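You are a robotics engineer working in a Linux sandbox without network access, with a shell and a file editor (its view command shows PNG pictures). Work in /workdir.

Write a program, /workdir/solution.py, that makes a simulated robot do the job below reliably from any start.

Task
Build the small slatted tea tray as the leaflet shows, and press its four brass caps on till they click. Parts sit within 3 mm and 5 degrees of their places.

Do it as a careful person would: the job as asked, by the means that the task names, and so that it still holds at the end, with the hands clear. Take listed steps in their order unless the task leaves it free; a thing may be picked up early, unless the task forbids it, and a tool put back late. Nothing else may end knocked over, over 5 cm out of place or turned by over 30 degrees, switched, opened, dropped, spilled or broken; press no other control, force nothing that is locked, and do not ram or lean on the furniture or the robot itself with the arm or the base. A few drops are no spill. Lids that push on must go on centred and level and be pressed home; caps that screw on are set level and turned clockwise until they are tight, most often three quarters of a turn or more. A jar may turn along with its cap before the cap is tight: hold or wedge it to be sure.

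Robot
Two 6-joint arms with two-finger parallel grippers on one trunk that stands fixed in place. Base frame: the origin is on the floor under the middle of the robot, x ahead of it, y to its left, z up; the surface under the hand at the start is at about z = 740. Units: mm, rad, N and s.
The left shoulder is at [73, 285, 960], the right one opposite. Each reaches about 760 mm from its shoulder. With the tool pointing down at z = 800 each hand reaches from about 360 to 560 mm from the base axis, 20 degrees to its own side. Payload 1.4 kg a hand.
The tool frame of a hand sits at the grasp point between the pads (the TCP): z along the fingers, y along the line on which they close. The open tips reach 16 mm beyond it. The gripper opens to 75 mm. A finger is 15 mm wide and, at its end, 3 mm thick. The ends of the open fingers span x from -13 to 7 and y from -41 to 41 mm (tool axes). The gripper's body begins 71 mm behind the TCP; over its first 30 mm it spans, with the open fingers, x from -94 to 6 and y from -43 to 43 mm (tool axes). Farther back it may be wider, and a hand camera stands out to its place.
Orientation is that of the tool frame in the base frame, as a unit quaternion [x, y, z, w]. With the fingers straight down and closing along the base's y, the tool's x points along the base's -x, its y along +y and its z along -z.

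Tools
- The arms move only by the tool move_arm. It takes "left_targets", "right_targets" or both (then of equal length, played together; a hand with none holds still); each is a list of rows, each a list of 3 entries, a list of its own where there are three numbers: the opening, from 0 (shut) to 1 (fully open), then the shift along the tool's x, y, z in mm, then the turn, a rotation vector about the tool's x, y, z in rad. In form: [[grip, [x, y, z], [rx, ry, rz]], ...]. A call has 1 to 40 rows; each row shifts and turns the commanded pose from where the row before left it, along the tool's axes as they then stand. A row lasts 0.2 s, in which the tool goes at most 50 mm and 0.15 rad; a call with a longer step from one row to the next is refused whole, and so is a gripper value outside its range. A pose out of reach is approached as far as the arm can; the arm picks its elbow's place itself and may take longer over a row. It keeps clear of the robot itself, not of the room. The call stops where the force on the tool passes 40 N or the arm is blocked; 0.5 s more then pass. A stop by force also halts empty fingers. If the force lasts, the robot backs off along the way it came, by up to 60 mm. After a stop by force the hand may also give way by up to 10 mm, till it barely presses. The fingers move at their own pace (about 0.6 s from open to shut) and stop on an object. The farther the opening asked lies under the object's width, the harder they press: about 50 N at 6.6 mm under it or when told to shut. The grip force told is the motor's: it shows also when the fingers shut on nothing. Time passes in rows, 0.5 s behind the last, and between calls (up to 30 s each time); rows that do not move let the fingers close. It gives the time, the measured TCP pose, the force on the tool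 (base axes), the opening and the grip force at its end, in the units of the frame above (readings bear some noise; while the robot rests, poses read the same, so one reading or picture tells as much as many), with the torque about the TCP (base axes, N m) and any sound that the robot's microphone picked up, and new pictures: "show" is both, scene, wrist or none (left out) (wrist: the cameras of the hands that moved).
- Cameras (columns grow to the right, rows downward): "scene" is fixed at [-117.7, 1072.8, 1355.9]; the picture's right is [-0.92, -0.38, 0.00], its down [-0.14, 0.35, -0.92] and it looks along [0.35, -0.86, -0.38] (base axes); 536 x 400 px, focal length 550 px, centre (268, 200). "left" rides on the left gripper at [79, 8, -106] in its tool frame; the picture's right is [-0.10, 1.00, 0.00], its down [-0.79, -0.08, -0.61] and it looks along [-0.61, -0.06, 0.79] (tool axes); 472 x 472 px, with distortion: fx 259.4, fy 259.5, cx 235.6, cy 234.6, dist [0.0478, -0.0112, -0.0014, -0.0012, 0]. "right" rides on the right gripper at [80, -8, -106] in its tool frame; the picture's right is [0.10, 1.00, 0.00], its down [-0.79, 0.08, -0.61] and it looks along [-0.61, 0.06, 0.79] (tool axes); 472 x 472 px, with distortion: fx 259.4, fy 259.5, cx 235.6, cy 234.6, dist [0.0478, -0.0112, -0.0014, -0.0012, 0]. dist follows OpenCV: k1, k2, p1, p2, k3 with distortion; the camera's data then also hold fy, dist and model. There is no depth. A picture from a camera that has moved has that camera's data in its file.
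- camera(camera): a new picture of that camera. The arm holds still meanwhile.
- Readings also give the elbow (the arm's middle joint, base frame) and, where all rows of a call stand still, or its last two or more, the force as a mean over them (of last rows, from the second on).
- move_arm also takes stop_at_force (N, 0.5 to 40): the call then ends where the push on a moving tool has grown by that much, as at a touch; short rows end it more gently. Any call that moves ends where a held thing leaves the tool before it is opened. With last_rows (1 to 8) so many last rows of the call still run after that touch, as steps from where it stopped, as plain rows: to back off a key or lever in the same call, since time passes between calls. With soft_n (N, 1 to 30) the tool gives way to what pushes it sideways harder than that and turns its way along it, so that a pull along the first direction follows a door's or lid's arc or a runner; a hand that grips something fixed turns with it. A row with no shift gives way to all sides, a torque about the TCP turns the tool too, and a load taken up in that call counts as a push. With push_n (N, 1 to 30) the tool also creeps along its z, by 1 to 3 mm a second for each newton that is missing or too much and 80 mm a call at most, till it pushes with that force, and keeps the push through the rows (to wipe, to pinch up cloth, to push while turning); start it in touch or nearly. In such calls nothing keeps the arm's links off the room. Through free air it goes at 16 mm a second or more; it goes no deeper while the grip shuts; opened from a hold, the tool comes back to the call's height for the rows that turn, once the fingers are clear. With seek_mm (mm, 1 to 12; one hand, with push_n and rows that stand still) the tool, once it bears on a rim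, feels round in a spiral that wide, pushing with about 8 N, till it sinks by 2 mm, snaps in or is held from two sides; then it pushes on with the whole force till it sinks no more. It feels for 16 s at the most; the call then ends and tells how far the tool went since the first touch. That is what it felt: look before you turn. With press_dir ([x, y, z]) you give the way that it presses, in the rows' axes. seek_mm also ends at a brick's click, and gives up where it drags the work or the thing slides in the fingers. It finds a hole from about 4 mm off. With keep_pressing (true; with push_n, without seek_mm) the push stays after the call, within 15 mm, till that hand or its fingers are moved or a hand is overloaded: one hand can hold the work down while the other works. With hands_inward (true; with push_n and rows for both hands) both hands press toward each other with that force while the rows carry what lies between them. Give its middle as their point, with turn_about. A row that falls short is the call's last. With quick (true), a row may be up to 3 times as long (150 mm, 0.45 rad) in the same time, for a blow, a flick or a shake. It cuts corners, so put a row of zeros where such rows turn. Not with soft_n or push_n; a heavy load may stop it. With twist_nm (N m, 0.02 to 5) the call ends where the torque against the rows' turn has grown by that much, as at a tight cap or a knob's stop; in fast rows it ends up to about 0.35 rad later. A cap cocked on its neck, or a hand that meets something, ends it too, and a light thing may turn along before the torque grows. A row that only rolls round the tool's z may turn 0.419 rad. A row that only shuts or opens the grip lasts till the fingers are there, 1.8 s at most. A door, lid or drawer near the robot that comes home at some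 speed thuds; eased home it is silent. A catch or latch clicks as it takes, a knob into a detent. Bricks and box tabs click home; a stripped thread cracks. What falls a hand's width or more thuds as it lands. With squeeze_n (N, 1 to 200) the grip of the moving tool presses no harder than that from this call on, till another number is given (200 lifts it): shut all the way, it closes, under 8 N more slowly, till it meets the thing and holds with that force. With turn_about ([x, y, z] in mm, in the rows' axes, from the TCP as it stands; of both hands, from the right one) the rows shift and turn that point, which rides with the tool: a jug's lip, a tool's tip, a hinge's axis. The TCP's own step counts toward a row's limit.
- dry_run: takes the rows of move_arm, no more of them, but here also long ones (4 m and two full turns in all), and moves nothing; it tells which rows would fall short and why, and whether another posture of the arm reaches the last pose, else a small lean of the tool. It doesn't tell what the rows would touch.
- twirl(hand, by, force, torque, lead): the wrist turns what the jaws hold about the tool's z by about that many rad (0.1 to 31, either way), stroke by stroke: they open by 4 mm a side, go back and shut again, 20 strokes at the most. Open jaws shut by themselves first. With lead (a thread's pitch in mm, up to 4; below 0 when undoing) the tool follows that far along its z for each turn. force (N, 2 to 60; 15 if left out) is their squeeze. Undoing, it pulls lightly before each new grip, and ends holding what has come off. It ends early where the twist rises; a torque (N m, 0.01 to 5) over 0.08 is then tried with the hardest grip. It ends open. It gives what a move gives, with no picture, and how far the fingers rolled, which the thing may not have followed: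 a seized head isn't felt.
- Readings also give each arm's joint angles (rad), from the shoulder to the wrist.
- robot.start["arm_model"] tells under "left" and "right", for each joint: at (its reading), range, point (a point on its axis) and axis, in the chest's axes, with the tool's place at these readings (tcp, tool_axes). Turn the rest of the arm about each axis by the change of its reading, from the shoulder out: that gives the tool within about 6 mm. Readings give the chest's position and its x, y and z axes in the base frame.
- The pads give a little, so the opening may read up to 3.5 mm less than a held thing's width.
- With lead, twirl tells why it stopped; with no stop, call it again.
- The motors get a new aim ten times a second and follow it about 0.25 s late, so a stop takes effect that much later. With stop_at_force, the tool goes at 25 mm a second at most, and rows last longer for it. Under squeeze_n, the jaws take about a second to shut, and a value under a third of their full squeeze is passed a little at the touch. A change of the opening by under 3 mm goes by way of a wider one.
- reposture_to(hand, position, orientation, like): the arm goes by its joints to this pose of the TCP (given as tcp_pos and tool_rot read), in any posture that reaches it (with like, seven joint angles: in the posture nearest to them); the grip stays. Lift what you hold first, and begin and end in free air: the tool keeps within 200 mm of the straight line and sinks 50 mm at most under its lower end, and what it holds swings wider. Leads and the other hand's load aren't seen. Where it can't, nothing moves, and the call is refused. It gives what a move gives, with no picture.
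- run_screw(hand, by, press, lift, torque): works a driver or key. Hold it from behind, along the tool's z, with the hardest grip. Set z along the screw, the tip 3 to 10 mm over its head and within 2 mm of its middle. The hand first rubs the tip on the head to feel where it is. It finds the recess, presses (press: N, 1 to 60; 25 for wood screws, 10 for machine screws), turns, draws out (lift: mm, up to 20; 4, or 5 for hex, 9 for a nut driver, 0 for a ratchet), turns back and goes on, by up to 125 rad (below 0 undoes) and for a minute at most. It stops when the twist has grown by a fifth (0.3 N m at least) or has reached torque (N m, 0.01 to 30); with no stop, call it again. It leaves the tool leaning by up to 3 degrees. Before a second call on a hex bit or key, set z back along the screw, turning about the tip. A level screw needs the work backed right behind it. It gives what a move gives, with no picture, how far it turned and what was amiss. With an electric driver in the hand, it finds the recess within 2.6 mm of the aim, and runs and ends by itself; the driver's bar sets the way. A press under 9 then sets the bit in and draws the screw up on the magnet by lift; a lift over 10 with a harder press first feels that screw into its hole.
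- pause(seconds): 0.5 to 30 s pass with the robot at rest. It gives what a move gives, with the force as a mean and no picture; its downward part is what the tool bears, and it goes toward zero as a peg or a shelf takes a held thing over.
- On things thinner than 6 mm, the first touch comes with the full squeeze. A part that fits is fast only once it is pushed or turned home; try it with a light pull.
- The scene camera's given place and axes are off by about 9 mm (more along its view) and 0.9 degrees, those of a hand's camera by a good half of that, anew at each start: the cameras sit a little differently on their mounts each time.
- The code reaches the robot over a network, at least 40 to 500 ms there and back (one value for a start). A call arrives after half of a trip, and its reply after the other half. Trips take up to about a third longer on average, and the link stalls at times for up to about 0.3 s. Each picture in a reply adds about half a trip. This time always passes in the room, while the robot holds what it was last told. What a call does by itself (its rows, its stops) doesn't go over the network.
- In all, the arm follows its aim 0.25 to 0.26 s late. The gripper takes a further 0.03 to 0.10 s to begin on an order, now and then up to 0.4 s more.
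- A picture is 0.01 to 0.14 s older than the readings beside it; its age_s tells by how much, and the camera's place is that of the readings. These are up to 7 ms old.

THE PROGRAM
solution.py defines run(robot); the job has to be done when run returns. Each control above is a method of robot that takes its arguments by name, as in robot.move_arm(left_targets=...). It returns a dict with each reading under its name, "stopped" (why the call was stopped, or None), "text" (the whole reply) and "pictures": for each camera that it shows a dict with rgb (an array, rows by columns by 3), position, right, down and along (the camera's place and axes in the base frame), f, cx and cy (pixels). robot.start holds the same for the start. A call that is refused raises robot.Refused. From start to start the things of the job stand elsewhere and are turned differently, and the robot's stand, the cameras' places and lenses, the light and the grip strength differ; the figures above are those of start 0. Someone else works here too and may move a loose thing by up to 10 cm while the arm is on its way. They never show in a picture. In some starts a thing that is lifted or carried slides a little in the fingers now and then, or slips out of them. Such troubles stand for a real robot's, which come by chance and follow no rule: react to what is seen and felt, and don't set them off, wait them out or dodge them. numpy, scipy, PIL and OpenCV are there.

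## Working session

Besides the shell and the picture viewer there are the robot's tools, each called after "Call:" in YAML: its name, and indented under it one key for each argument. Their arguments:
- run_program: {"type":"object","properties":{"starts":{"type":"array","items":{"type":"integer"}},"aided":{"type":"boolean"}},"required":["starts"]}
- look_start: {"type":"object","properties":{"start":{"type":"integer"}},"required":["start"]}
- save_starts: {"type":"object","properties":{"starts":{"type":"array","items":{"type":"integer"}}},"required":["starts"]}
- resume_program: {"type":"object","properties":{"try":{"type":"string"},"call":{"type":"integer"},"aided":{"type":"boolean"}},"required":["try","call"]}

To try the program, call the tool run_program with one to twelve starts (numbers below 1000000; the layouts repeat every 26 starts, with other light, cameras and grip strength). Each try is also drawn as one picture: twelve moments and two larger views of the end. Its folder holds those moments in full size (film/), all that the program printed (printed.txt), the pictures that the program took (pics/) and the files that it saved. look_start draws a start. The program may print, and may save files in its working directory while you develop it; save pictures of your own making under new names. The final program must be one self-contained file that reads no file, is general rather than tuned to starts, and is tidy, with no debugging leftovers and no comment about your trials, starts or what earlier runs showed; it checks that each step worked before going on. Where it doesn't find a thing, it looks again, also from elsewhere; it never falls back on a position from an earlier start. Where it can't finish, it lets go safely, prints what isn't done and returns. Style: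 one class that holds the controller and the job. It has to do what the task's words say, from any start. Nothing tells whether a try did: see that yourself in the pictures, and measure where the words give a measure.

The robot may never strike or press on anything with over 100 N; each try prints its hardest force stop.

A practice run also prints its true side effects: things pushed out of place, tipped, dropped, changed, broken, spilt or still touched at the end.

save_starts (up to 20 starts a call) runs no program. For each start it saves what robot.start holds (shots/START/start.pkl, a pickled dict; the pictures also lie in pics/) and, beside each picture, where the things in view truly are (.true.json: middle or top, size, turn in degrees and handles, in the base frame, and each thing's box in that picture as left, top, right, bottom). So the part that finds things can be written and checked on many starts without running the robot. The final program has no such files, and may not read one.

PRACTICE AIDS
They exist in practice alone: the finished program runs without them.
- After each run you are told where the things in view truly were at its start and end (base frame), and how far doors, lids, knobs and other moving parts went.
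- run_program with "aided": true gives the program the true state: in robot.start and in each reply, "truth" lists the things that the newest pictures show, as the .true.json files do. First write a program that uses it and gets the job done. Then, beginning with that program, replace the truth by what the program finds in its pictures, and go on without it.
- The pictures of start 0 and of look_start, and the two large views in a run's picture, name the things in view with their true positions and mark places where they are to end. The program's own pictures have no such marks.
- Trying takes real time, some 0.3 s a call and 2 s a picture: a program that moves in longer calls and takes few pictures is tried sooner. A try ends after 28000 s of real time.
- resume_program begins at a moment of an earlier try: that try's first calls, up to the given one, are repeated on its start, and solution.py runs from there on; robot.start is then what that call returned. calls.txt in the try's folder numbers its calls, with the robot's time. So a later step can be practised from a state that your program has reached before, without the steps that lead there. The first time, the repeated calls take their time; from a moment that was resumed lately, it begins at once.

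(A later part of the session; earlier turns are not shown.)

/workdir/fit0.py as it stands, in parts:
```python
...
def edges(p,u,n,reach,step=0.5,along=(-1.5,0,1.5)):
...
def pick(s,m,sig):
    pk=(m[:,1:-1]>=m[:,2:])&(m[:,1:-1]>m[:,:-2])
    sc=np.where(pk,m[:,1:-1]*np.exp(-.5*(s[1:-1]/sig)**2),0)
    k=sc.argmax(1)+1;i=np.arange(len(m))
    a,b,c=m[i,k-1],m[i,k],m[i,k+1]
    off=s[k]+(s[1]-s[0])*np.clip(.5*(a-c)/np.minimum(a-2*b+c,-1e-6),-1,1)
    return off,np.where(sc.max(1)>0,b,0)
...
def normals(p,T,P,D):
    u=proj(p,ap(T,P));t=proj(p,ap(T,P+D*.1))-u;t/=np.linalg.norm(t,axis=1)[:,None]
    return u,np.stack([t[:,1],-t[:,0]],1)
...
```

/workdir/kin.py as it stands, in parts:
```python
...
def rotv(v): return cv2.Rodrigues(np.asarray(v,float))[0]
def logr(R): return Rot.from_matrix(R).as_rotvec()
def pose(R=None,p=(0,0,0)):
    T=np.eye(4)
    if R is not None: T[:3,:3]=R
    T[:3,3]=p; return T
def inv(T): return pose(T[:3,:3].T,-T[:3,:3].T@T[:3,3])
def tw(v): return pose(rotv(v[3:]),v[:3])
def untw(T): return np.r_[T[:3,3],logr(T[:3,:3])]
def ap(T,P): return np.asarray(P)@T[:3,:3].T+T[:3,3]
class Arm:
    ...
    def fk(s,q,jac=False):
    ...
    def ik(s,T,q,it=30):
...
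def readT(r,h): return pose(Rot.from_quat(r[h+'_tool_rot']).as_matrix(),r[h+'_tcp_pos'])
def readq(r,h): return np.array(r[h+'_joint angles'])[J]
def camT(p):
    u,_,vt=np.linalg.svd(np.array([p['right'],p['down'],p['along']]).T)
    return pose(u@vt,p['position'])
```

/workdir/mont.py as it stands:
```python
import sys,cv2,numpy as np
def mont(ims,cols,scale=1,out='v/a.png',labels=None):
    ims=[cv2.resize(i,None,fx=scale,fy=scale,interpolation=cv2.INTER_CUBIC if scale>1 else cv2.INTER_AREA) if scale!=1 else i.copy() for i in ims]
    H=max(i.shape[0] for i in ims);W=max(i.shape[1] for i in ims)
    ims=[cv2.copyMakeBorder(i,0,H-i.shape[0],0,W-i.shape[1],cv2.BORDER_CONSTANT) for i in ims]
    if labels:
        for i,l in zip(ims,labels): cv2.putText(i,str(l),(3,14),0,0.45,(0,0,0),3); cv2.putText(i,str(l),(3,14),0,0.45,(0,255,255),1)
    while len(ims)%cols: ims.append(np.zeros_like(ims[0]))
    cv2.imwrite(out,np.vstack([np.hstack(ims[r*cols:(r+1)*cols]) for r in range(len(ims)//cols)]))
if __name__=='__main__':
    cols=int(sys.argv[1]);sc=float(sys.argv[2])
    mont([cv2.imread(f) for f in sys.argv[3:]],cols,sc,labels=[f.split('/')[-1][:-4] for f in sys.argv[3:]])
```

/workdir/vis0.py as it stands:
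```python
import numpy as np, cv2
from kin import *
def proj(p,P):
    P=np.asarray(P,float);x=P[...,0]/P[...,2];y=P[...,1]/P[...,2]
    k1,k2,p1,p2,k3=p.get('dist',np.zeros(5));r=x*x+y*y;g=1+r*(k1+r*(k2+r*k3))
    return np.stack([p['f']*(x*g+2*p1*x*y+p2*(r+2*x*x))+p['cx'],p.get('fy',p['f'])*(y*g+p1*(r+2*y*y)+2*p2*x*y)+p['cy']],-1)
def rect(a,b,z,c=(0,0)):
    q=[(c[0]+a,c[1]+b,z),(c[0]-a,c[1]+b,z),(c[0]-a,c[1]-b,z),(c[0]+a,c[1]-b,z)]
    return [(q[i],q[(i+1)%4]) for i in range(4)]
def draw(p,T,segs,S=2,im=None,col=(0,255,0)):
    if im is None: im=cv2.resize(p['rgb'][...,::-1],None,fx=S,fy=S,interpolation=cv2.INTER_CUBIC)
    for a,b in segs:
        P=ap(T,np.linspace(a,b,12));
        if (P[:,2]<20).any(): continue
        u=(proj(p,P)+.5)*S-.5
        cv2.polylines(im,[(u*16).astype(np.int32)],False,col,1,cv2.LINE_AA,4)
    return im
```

```bash
cd /workdir; cat > m4.py <<'E'
import pickle,glob,sys
from kin import *
np.set_printoptions(precision=1,suppress=True,linewidth=180)
for f in sorted(glob.glob(f'runs/{sys.argv[1]}_*/log.pkl')):
    st,log=pickle.load(open(f,'rb'));h='left';A=Arm(st,h);print(f)
    for r in log: r['q']=A.ik(readT(r,h),readq(r,h))[0] if r['h']==h else 0
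    for tag in dict.fromkeys(r['tag'] for r in log):
        I=[i for i,r in enumerate(log) if r['tag']==tag]
        if not tag: continue
        if 'pulse' in tag:
            print(tag);print(np.array([(log[i]['q']-log[i-1]['q'])*1000 for i in I]).T.round().astype(int).tolist());continue
        E=np.array([np.r_[np.array(log[i][h+'_tcp_pos'])-log[i]['cmd'][:3,3],np.degrees(logr(readT(log[i],h)[:3,:3]@log[i]['cmd'][:3,:3].T))*10] for i in I])
        Q=np.array([log[i]['q']-A.ik(log[i]['cmd'],log[i]['q'])[0] for i in I])*1000
        print(tag,'mean',E.mean(0),'sd same',E[:4].std(0,ddof=1),'sd all',E.std(0,ddof=1),'q',Q.mean(0),Q.std(0,ddof=1))
E
python3 m4.py 008
```

```text
runs/008_start2/log.pkl
app1 mean [  2.9  -0.4   9.1 -11.6  -6.6  -0.8] sd same [0.8 0.6 1.5 1.  1.  0.8] sd all [0.7 0.5 1.3 1.2 1.1 1.1] q [ -6.6 -17.   -7.    3.8 -10.   -6.5] [1.6 1.9 4.9 5.2 2.4 2.6]
app2 mean [  2.2  -0.2   8.1 -10.7  -5.1  -1.6] sd same [0.3 0.7 1.8 1.8 1.2 0.7] sd all [0.5 0.6 1.6 1.9 1.1 0.6] q [ -6.2 -16.5  -4.2   3.5 -10.5  -7.4] [0.9 2.3 4.7 3.7 2.6 1.1]
app4 mean [  2.4  -0.3   7.3 -11.4  -3.4  -1.7] sd same [0.2 0.5 0.4 0.7 1.1 1.1] sd all [0.5 0.4 0.8 1.2 1.4 1.1] q [ -7.3 -13.1  -6.6   4.5 -13.6  -8.2] [1.4 2.1 2.6 2.2 2.  1.5]
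app8 mean [  3.1  -0.8   8.3 -12.7  -3.8  -1.8] sd same [0.4 0.5 0.3 0.8 0.9 0.9] sd all [0.4 0.4 0.8 0.9 1.  1. ] q [ -8.1 -11.8 -12.5   7.3 -15.   -9.1] [1.2 2.5 3.2 2.8 2.  2. ]
dith12 mean [ 0.9  0.1 -1.1 -0.3  1.7  0.5] sd same [0.5 0.6 0.8 1.  1.1 0.5] sd all [0.4 0.6 0.6 1.  1.  0.8] q [-2.2  5.5 -4.9  1.5 -2.4 -1. ] [1.2 1.9 2.7 1.8 1.6 0.8]
dith24 mean [ 0.4 -0.  -0.8 -1.7  1.8  0.4] sd same [0.7 0.3 1.  1.2 1.4 0.7] sd all [0.7 0.4 0.8 1.2 1.1 1.3] q [-2.3  2.8 -1.3 -0.7 -4.6 -0.9] [1.1 1.8 3.6 2.2 1.4 3. ]
dith36 mean [-0.8  0.2 -1.6 -2.8  2.2  1.6] sd same [0.3 0.3 0.8 1.4 1.6 1. ] sd all [0.8 0.3 0.7 1.6 1.2 0.8] q [-1.6 -2.2 10.3 -8.6 -5.9  2.1] [0.9 4.3 8.3 5.8 2.7 1.7]
pulse1
[[-1, 2, 2, 0, 0, 0, -2, -2], [1, -1, 0, -2, -1, -2, -5, -8], [12, 13, 14, 17, 9, 5, 15, 14], [-10, -10, -8, -13, -7, -3, -10, -9], [-6, -2, 1, 0, -2, -2, -2, -5], [0, 1, 2, -2, 0, 1, -1, -1]]
pulse1.25
[[3, -1, 1, -1, -1, 1, -2, 0], [-1, -2, 1, 3, -7, -7, -10, -5], [7, 13, 11, 8, 14, 12, 6, 8], [-7, -11, -9, -7, -10, -10, -5, -6], [2, -2, 1, 1, -9, -5, -5, -7], [3, 4, 3, 3, -1, 0, 1, 0]]
pulse1.5
[[-1, 1, 3, -3, 3, 0, -2, 1], [-2, 1, 0, 0, -15, -10, -6, -7], [19, 10, 16, 10, 10, 10, 3, 6], [-11, -12, -10, -7, -9, -8, 0, -10], [-1, -2, -1, -2, -5, -5, -9, -7], [2, 3, 6, 4, 3, 1, -2, -1]]
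pulse1.75
[[1, -1, -1, 2, -2, 2, 1, -4], [0, -2, 0, -1, -16, -10, -13, -10], [16, 15, 19, 11, 3, 2, 2, 2], [-12, -12, -13, -9, -2, -1, -7, -1], [-3, 1, -6, -1, -6, -5, -10, -9], [3, 8, 0, 5, -1, -1, -3, 0]]
pulse2
[[3, 1, -2, 0, -1, 0, -2, 1], [2, -3, 4, -2, -19, -12, -12, -15], [16, 15, 15, 17, 11, 0, 5, 3], [-7, -13, -10, -12, -11, -4, -4, -6], [2, -1, -3, -3, -10, -10, -12, -10], [8, 6, 3, 6, -2, 0, -2, -1]]
runs/008_start8/log.pkl
app1 mean [ 2.9 -0.   9.7 -9.8 -6.4  0.2] sd same [0.7 0.2 1.1 0.7 1.2 0.4] sd all [0.7 0.3 1.3 1.3 1.2 0.6] q [ -6.5 -16.4 -10.4   8.4  -7.6  -5.1] [1.2 3.  4.6 3.5 2.8 1. ]
app2 mean [  2.4  -0.3   8.9 -10.3  -4.7  -1.1] sd same [0.5 0.3 1.  1.2 1.8 0.7] sd all [0.5 0.4 0.9 1.6 1.2 0.7] q [ -6.3 -15.   -9.7   8.6 -10.3  -6.7] [1.1 1.8 3.1 2.7 2.7 1.7]
app4 mean [  1.8  -0.4   8.1 -10.   -5.3  -0.9] sd same [0.5 0.3 1.4 0.4 1.2 0.5] sd all [0.4 0.3 1.4 1.  0.8 0.9] q [ -4.7 -16.8  -3.5   3.3  -8.8  -4.9] [1.  2.4 5.  4.4 1.4 1.6]
app8 mean [ 2.3 -0.7  7.2 -8.6 -4.2 -1.7] sd same [0.7 0.9 1.2 1.4 1.5 2.5] sd all [0.6 0.7 1.5 1.6 1.7 1.9] q [ -4.8 -10.3 -11.1   7.6  -8.5  -6.5] [0.8 3.2 5.8 3.7 1.6 3.3]
dith12 mean [ 0.1 -0.2 -1.   0.2  2.9 -0.8] sd same [0.6 0.5 0.4 1.6 0.7 0.5] sd all [0.7 0.6 0.8 1.5 1.2 0.9] q [-0.9  6.1 -6.5  5.  -3.2 -1.8] [1.3 2.7 4.7 3.2 1.3 1.2]
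dith24 mean [ 0.5 -0.1 -0.4 -0.2  2.  -0.3] sd same [0.1 0.2 0.8 1.4 1.  1.1] sd all [0.5 0.3 0.6 1.2 0.7 0.8] q [-1.6  5.  -6.9  4.7 -2.8 -1.6] [1.1 2.4 2.2 1.9 2.2 1.8]
dith36 mean [ 0.2  0.4 -1.2 -1.5  2.3 -0.3] sd same [0.4 0.9 0.7 0.8 1.5 1.8] sd all [0.3 0.7 0.7 1.1 1.1 1.3] q [-2.7  2.4  0.7 -1.  -5.1 -2.5] [1.3 2.6 2.9 2.1 1.8 1.9]
pulse1
[[0, -2, 0, 0, -1, -2, -2, -1], [-3, 0, 0, -1, -2, 1, -2, 1], [2, 1, -1, 3, 1, -1, 2, -2], [-1, 0, 1, -4, -1, 0, -2, 2], [-4, -2, -2, -2, -2, -4, -5, -4], [-2, -2, 0, 3, -1, 0, 0, 0]]
pulse1.25
[[2, 0, -2, 0, 0, -4, -3, -2], [0, 0, 1, 0, -4, -3, -6, 0], [0, 2, -1, 0, 1, 4, -3, -1], [-2, -4, 1, -1, -3, -3, 3, 1], [-2, -2, -2, -2, -3, -7, -7, -7], [1, 1, 1, -1, 1, -4, 0, -2]]
pulse1.5
[[0, 1, -1, -1, -2, -5, -2, -2], [1, 1, 0, 0, -4, -3, 1, -1], [-1, -1, 2, 1, 2, 1, -5, -3], [0, 0, -1, -1, -3, -1, 5, -2], [-4, -2, -4, -2, -6, -10, -9, -6], [-1, 1, -1, -1, -4, -8, -6, -3]]
pulse1.75
[[-1, 1, 0, 0, -5, -4, -2, -5], [1, -1, 2, 0, -2, -5, -6, -6], [-1, 1, -1, 3, -6, -6, -1, -1], [2, -1, 1, 0, 5, 0, 1, -4], [-2, -4, -2, 1, -10, -9, -8, -9], [1, 2, 2, 0, -9, -4, -3, -2]]
pulse2
[[1, -1, -1, 0, -5, -4, -5, -4], [5, 8, 5, 2, -11, -7, -1, -5], [1, -2, 3, 0, 3, -5, 2, -5], [-3, 0, -3, 1, -3, 3, -6, 2], [1, -3, -2, 0, -12, -9, -11, -9], [6, 2, -1, -1, -6, -5, -5, -5]]
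```

```bash
cd /workdir
python3 - <<'E'
import pickle
from fit0 import *
from mont import mont
st,log=pickle.load(open('runs/007_start7/log.pkl','rb'))
L=[r for r in log if r['tag']=='fingers']
print([(r['h'],r[r['h']+'_gripper_width']) for r in L])
g=lambda r:(255*(r['pictures'][r['h']]['rgb'][170:400,:,::-1]/255.)**.6).astype(np.uint8)
mont([g(L[i]) for i in(0,4,1,5,3,7)],2,2)
E
```

```text
[('right', 0.0), ('right', 14.9), ('right', 37.1), ('right', 75.2), ('left', 0.0), ('left', 15.1), ('left', 36.8), ('left', 75.1)]
```

View /workdir/v/a.png

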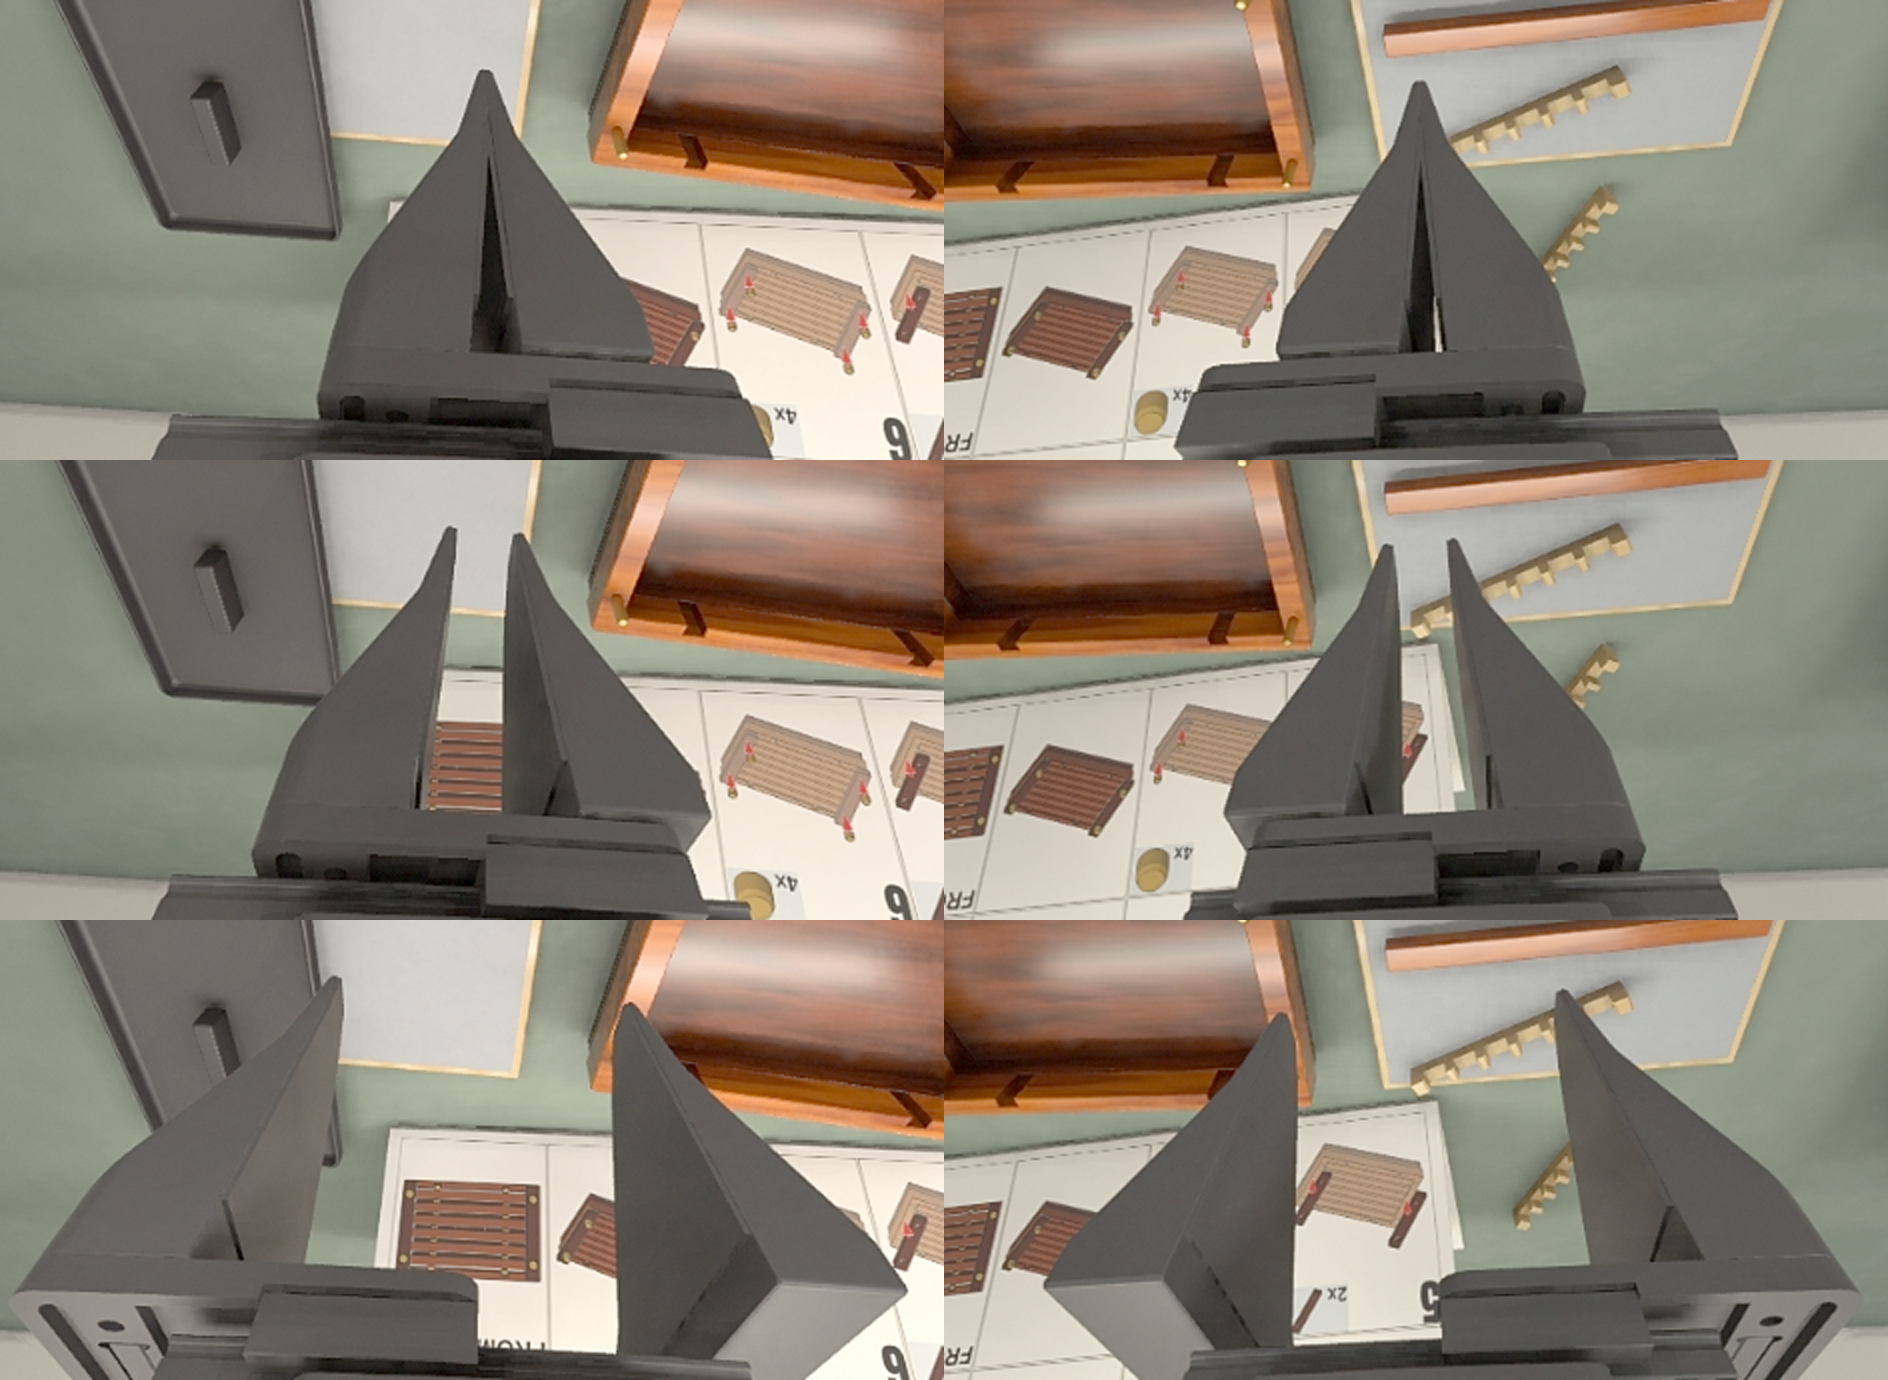

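```bash
cd /workdir; cat > m5.py <<'E'
import pickle
from fit0 import *
from mont import mont
from scipy.optimize import least_squares
np.set_printoptions(precision=2,suppress=True,linewidth=180)
kinX={(2,'left'):[-1.7,-2.3,-4.4,-.7,-3.8,0],(7,'right'):[-2.9,-1.4,-1.6,1.1,6.4,0],(7,'left'):[3.9,-.9,-1.9,-2.9,-4.9,0],(8,'right'):[1.4,-3.6,-3.3,2.6,-2.6,0],(8,'left'):[1.8,-1.4,-.1,-9.8,-6.4,0],(2,'right'):[-4.9,1.2,-2.1,-2.8,-1.5,0]}
kinZ={(2,'left'):-9.2,(7,'right'):7,(7,'left'):12.1,(8,'right'):-27.4,(8,'left'):29.4,(2,'right'):137.7}
def nomX(h):
    s=1 if h=='left' else -1
    r=np.array([-.0995*s,.995,0]);a=np.array([-.6090,-.0609*s,.7908]);a/=np.linalg.norm(a);r-=a*(a@r);r/=np.linalg.norm(r)
    return pose(np.array([r,np.cross(a,r),a]).T,[79.55,7.9*s,-106.2])
obs=[];X={};X0={}
for s in(2,7,8):
    st,log=pickle.load(open(f'runs/007_start{s}/log.pkl','rb'))
    for r in log:
        if r['tag']=='fingers':
            h=r['h'];obs.append(((s,h),r['pictures'][h],r[h+'_gripper_width']))
            v=np.array(kinX[s,h],float);v[5]=kinZ[s,h];v[3:]/=1e3;Xk=tw(v)@nomX(h)
            Xk=pose(None,[-44,0,0])@pose(rotv([0,0,-v[5]]))@pose(None,[44,0,0])@Xk
            X[s,h]=Xk;X0[s,h]=Xk
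    print(s,[(h,untw(inv(nomX(h))@inv(readT(st,h))@camT(st['pictures'][h]))*[1,1,1,1e3,1e3,1e3],X[s,h][:3,3]-nomX(h)[:3,3]) for h in('left','right')])
def tri(px):
    o=[(p,w) for k,p,w in obs if k==(7,'right')]
    return least_squares(lambda x:np.concatenate([proj(o[i][0],ap(inv(X[7,'right']),x+[0,o[i][1]/2,0]))-[u/2,v/2+170] for i,u,v in px]),[0,0,0.]).x
G=np.array([tri(a) for a in([(0,490,71),(1,521,75),(3,636,85)],[(0,518,135),(1,550,145),(3,690,165)],[(0,642,300),(1,695,310),(3,868,315)],[(0,485,71),(1,513,75),(3,628,83)],[(1,507,104),(3,616,115)])]+[[-70,0,-60]])
print(G);G0=G.copy()
segs=lambda G:[(G[0],G[1]),(G[1],G[2]),(G[3],G[4]),(G[4],G[5]),(G[0],G[3])]
ns=[10,20,4,14,2]
def pts(G,w):
    P=[];D=[]
    for (a,b),n in zip(segs(G),ns):
        t=(np.arange(n)+1)/(n+1) if n>2 else np.array([.4,.6]);P.append(a+t[:,None]*(b-a));D.append(np.tile((b-a)/np.linalg.norm(b-a),(n,1)))
    P=np.vstack(P)+[0,w/2,0];D=np.vstack(D);m=[1,-1,1]
    return np.vstack([P,P*m]),np.vstack([D,D*m])
keys=list(X);S=np.array([1,1,1,.01,.01,.01]);inner=np.tile(np.repeat([0,0,1,1,0],ns),2)>0
for reach,sig in[(12,8)]*3+[(5,3)]*3+[(3,1.5)]*3:
    M=[]
    for k,p,w in obs:
        P,D=pts(G,w);u,n=normals(p,inv(X[k]),P,D);s,m,prof=edges(p,u,n,reach,along=(-.5,.5));off,b=pick(s,m,sig)
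        ok=(b>15)&(u[:,1]<335)&~(inner&(w<30));M.append((u+off[:,None]*n,n,ok))
    def f(x):
        g=x[:18].reshape(6,3);Xs={k:X[k]@tw(x[18+6*i:24+6*i]*S) for i,k in enumerate(keys)}
        return np.concatenate([((proj(p,ap(inv(Xs[k]),pts(g,w)[0]))-e)*n).sum(1)[ok] for (k,p,w),(e,n,ok) in zip(obs,M)]+[untw(inv(X0[k])@Xs[k])/S*.15 for k in keys]+[(g-G0).ravel()*.03])
    r=least_squares(f,np.r_[G.ravel(),np.zeros(36)],loss='cauchy',f_scale=sig/5,max_nfev=15);G=r.x[:18].reshape(6,3)
    X={k:X[k]@tw(r.x[18+6*i:24+6*i]*S) for i,k in enumerate(keys)}
print(G,np.median(np.abs(r.fun)))
for k in keys: print(k,X[k][:3,3]-nomX(k[1])[:3,3],X[k][:3,3]-X0[k][:3,3],np.degrees(logr(X[k][:3,:3]@nomX(k[1])[:3,:3].T)),np.degrees(logr(X[k][:3,:3]@X0[k][:3,:3].T)))
ims=[]
for k,p,w in obs[8:16:1]:
    sg=[(a*[1,m,1]+[0,m*w/2,0],b*[1,m,1]+[0,m*w/2,0]) for a,b in segs(G) for m in(1,-1)]
    if w>70 or 10<w<20: ims.append(draw(p,inv(X[k]),sg,3)[570:900,300:1100])
mont(ims,2)
E
python3 m5.py
```

```text
2 [('left', array([-0.28, -1.84,  0.47,  1.4 ,  1.87, -1.38]), array([-1.28, -1.98, -4.1 ])), ('right', array([ 0.08, -0.44, -1.07, -0.14, -1.31,  2.1 ]), array([-4.97, -4.49, -1.97]))]
7 [('left', array([-0.52, -1.18,  0.38,  2.26,  2.78, -2.76]), array([ 4.4 , -1.79, -1.53])), ('right', array([-0.09, -0.37, -0.94,  2.58, -0.43,  0.83]), array([-3.59, -1.57, -2.12]))]
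8 [('left', array([ 0.21, -0.56,  0.65,  0.6 ,  1.79, -0.67]), array([ 2.4 , -3.79,  0.33])), ('right', array([ 1.02, -0.25, -0.44, -1.24, -2.5 ,  1.94]), array([ 1.75, -2.08, -3.12]))]
[[  8.49   2.21   4.96]
 [  8.43   6.84 -22.95]
 [  4.23  26.64 -57.08]
 [  7.33   0.84   6.93]
 [ -2.86   0.64   7.47]
 [-70.     0.   -60.  ]]
[[  5.94   2.68  13.57]
 [  6.17   7.46 -14.1 ]
 [  6.1   27.16 -61.39]
 [  5.01   0.19  14.3 ]
 [ -8.42  -0.19  11.41]
 [-70.33   3.22 -59.64]] 0.17904889793568335
(2, 'right') [-2.92 -3.93  1.54] [2.04 0.55 3.51] [-0.21 -0.2   0.24] [-0.04 -0.12  0.24]
(2, 'left') [-2.65 -1.89 -9.17] [-1.37  0.09 -5.07] [-0.12  0.24 -0.08] [-0.08  0.45 -0.08]
(7, 'right') [-2.82 -2.52  0.13] [ 0.77 -0.95  2.24] [ 0.11  0.17 -0.03] [ 0.05 -0.2  -0.03]
(7, 'left') [ 4.42 -1.58 -2.67] [ 0.01  0.21 -1.14] [-0.05 -0.32 -0.25] [ 0.12 -0.04 -0.25]
(8, 'right') [ 1.92 -2.12 -3.32] [ 0.17 -0.04 -0.2 ] [ 0.09 -0.18  0.35] [-0.06 -0.03  0.35]
(8, 'left') [ 2.45 -3.99 -0.61] [ 0.05 -0.19 -0.93] [-0.47 -0.43 -0.17] [ 0.1  -0.07 -0.17]
```

View /workdir/v/a.png

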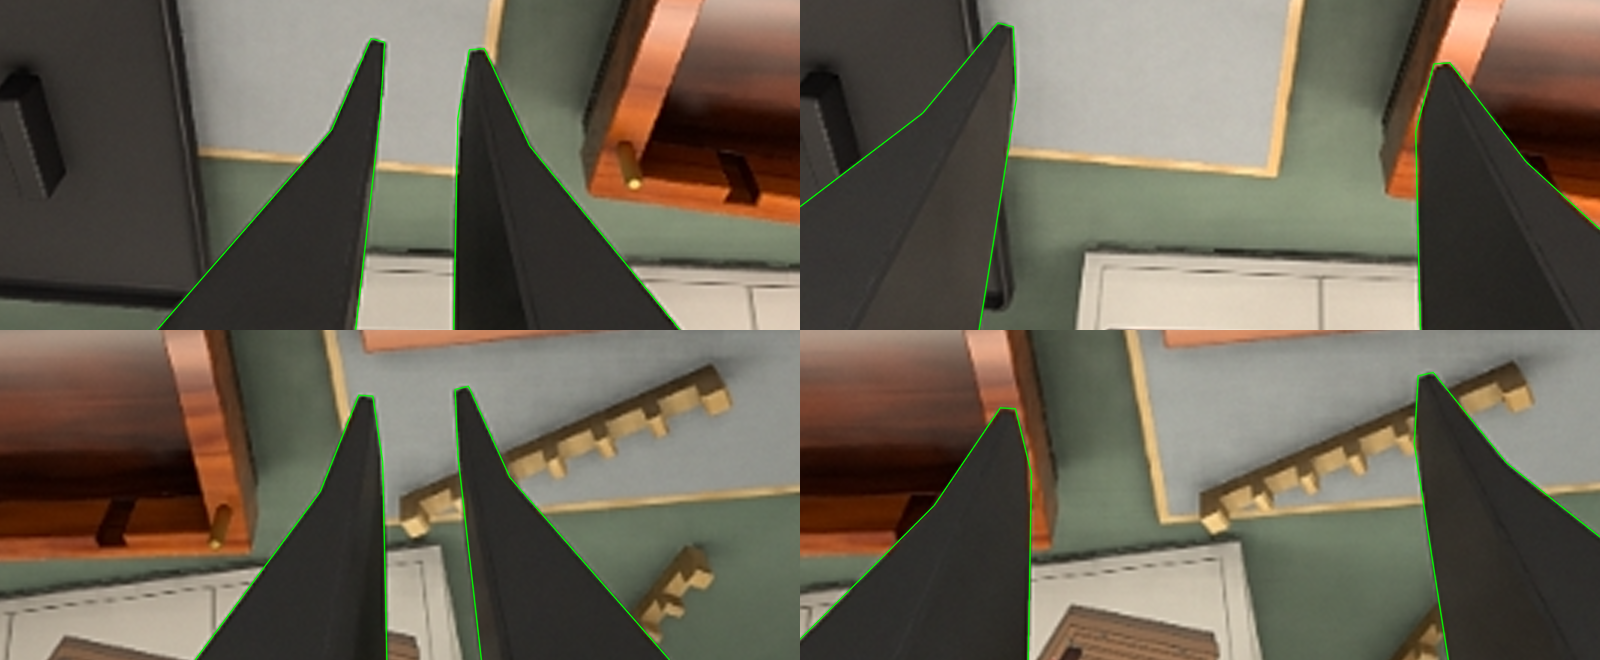

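```bash
cd /workdir
python3 - <<'E'
import pickle
from kin import *
np.set_printoptions(precision=2,suppress=True,linewidth=180)
for f,h in [('007_start2','right'),('007_start7','right'),('007_start8','right'),('008_start2','left'),('008_start8','left')]:
    st,log=pickle.load(open(f'runs/{f}/log.pkl','rb'));A=Arm(st,h);E=[];U=[];Q=[]
    for r in log:
        if r['h']!=h or r['tag'] in('','cal','back','fingers'):continue
        q=A.ik(readT(r,h),readq(r,h))[0];qc=A.ik(r['cmd'],q)[0];_,Jm,_=A.fk(q,True)
        U.append(Jm.T@np.r_[np.array(r[h+'_contact_force'])/1e3,r[h+'_moment']]);E.append(q-qc)
    E=np.array(E);U=np.array(U)
    print(f,'k',np.array([np.polyfit(E[:,j],U[:,j],1)[0] for j in range(6)]),'corr',np.array([np.corrcoef(E[:,j],U[:,j])[0,1] for j in range(6)]),'tau sd',U.std(0),'mean',U.mean(0))
E
```

```text
007_start2 k [22.98 17.56 30.95  3.99 -2.12  5.99] corr [ 0.35  0.49  0.21  0.03 -0.2   0.45] tau sd [0.26 0.51 0.81 0.59 0.1  0.08] mean [-0.01 -0.01 -0.03 -0.03 -0.   -0.  ]
007_start7 k [27.26 16.7  30.92  3.35 -3.57  6.58] corr [ 0.51  0.48  0.21  0.04 -0.35  0.55] tau sd [0.26 0.48 0.8  0.57 0.09 0.08] mean [-0.03  0.05  0.07  0.05  0.01 -0.01]
007_start8 k [25.78 20.03 43.36 -1.19 -3.67  5.02] corr [ 0.49  0.52  0.29 -0.01 -0.32  0.4 ] tau sd [0.27 0.5  0.8  0.57 0.09 0.08] mean [-0.    0.02 -0.01 -0.02 -0.   -0.01]
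008_start2 k [31.72 28.93 -7.12 20.7  -4.27 -2.13] corr [ 0.4   0.52 -0.08  0.23 -0.22 -0.11] tau sd [0.27 0.5  0.87 0.63 0.1  0.1 ] mean [-0.12 -0.03 -0.01  0.01  0.03 -0.02]
008_start8 k [20.58 24.3  -0.68 26.34 -1.9  -0.05] corr [ 0.21  0.46 -0.    0.19 -0.08 -0.  ] tau sd [0.24 0.52 0.87 0.65 0.08 0.09] mean [-0.01 -0.03  0.02  0.04 -0.   -0.  ]
```

```bash
cd /workdir; ls; cat kin.py; cat base.py
```

```text
base.py
exp2.py
exp3.py
fit0.py
kin.py
m1.pkl
m1.py
m2.py
m3.py
m4.py
m5.py
mont.py
pics
plot.py
plotlay.py
runs
shots
solution.py
start0
v
vis0.py
import numpy as np, cv2
from scipy.spatial.transform import Rotation as Rot
J=[0,1,3,4,5,6]
def rotv(v): return cv2.Rodrigues(np.asarray(v,float))[0]
def logr(R): return Rot.from_matrix(R).as_rotvec()
def pose(R=None,p=(0,0,0)):
    T=np.eye(4)
    if R is not None: T[:3,:3]=R
    T[:3,3]=p; return T
def inv(T): return pose(T[:3,:3].T,-T[:3,:3].T@T[:3,3])
def tw(v): return pose(rotv(v[3:]),v[:3])
def untw(T): return np.r_[T[:3,3],logr(T[:3,:3])]
def ap(T,P): return np.asarray(P)@T[:3,:3].T+T[:3,3]
class Arm:
    def __init__(s,st,h):
        m=st['arm_model'][h]; c=np.array(st['chest position'])
        s.at=np.array(m['at'])[J]; s.rng=np.array(m['range'])[J]; s.pt=np.array(m['point'])[J]+c
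        s.ax=np.array(m['axis'])[J]; s.ax/=np.linalg.norm(s.ax,axis=1)[:,None]
        u,_,vt=np.linalg.svd(np.array(m['tool_axes']).T)
        s.T0=pose(u@vt,np.array(m['tcp'])+c)
    def fk(s,q,jac=False):
        T=np.eye(4);A=[];P=[]
        for a,p,d in zip(s.ax,s.pt,q-s.at):
            A.append(T[:3,:3]@a);P.append(ap(T,p))
            R=rotv(a*d);T=T@pose(R,p-R@p)
        T=T@s.T0
        if not jac: return T
        A=np.array(A);P=np.array(P)
        return T,np.vstack([np.cross(A,T[:3,3]-P).T,A.T]),P
    def ik(s,T,q,it=30):
        q=q.copy();W=np.array([1,1,1,200,200,200.])
        for i in range(it):
            F,Jm,_=s.fk(q,True)
            e=np.r_[T[:3,3]-F[:3,3],logr(T[:3,:3]@F[:3,:3].T)]*W
            if np.abs(e).max()<1e-3: break
            A=Jm*W[:,None]
            d=np.linalg.solve(A.T@A+np.eye(6)*4,A.T@e)
            q=np.clip(q+d*min(1,0.4/np.abs(d).max()),s.rng[:,0],s.rng[:,1])
        return q,np.abs(e).max()
def readT(r,h): return pose(Rot.from_quat(r[h+'_tool_rot']).as_matrix(),r[h+'_tcp_pos'])
def readq(r,h): return np.array(r[h+'_joint angles'])[J]
def camT(p):
    u,_,vt=np.linalg.svd(np.array([p['right'],p['down'],p['along']]).T)
    return pose(u@vt,p['position'])
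import pickle,time
class Dev:
    def __init__(s,robot):
        s.r=robot;s.st=robot.start;s.log=[]
        s.arm={h:Arm(s.st,h) for h in('left','right')}
        s.cmd={h:readT(s.st,h) for h in s.arm};s.q={h:readq(s.st,h) for h in s.arm};s.grip={h:1 for h in s.arm}
    def path(s,h,Ts,tag='',**kw):
        rows=[];c=s.cmd[h]
        for T in Ts:
            d=untw(inv(c)@T);n=int(max(1,np.ceil(np.linalg.norm(d[:3])/49),np.ceil(np.linalg.norm(d[3:])/.148)));c0=c
            for k in range(1,n+1):
                t=c0@tw(d*k/n);e=untw(inv(c)@t);rows.append([s.grip[h],list(e[:3]),list(e[3:])]);c=t
        while len(rows)>40:
            s.r.move_arm(**{h+'_targets':rows[:40]});rows=rows[40:]
        r=s.r.move_arm(**{h+'_targets':rows},**kw);s.cmd[h]=c
        r=dict(r);r.update(h=h,cmd=c,tag=tag);s.log.append(r)
        if r['stopped']: print(tag,r['stopped'])
        return r
    def go(s,h,T,tag='',step=30,**kw):
        c=s.cmd[h];rv=logr(c[:3,:3].T@T[:3,:3]);dp=T[:3,3]-c[:3,3]
        n=int(max(1,np.ceil(np.linalg.norm(dp)/step),np.ceil(np.linalg.norm(rv)/.13)))
        return s.path(h,[pose(c[:3,:3]@rotv(rv*k/n),c[:3,3]+dp*k/n) for k in range(1,n+1)],tag,**kw)
def down(p,yaw,lean=0,side=0):
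    return pose(rotv([0,0,np.radians(yaw)])@np.diag([-1.,1,-1])@rotv([0,-np.radians(lean),0])@rotv([np.radians(side),0,0]),p)

def run(robot):
    d=Dev(robot)
    try: job(d,robot)
    finally: pickle.dump((robot.start,d.log),open('log.pkl','wb'))
```

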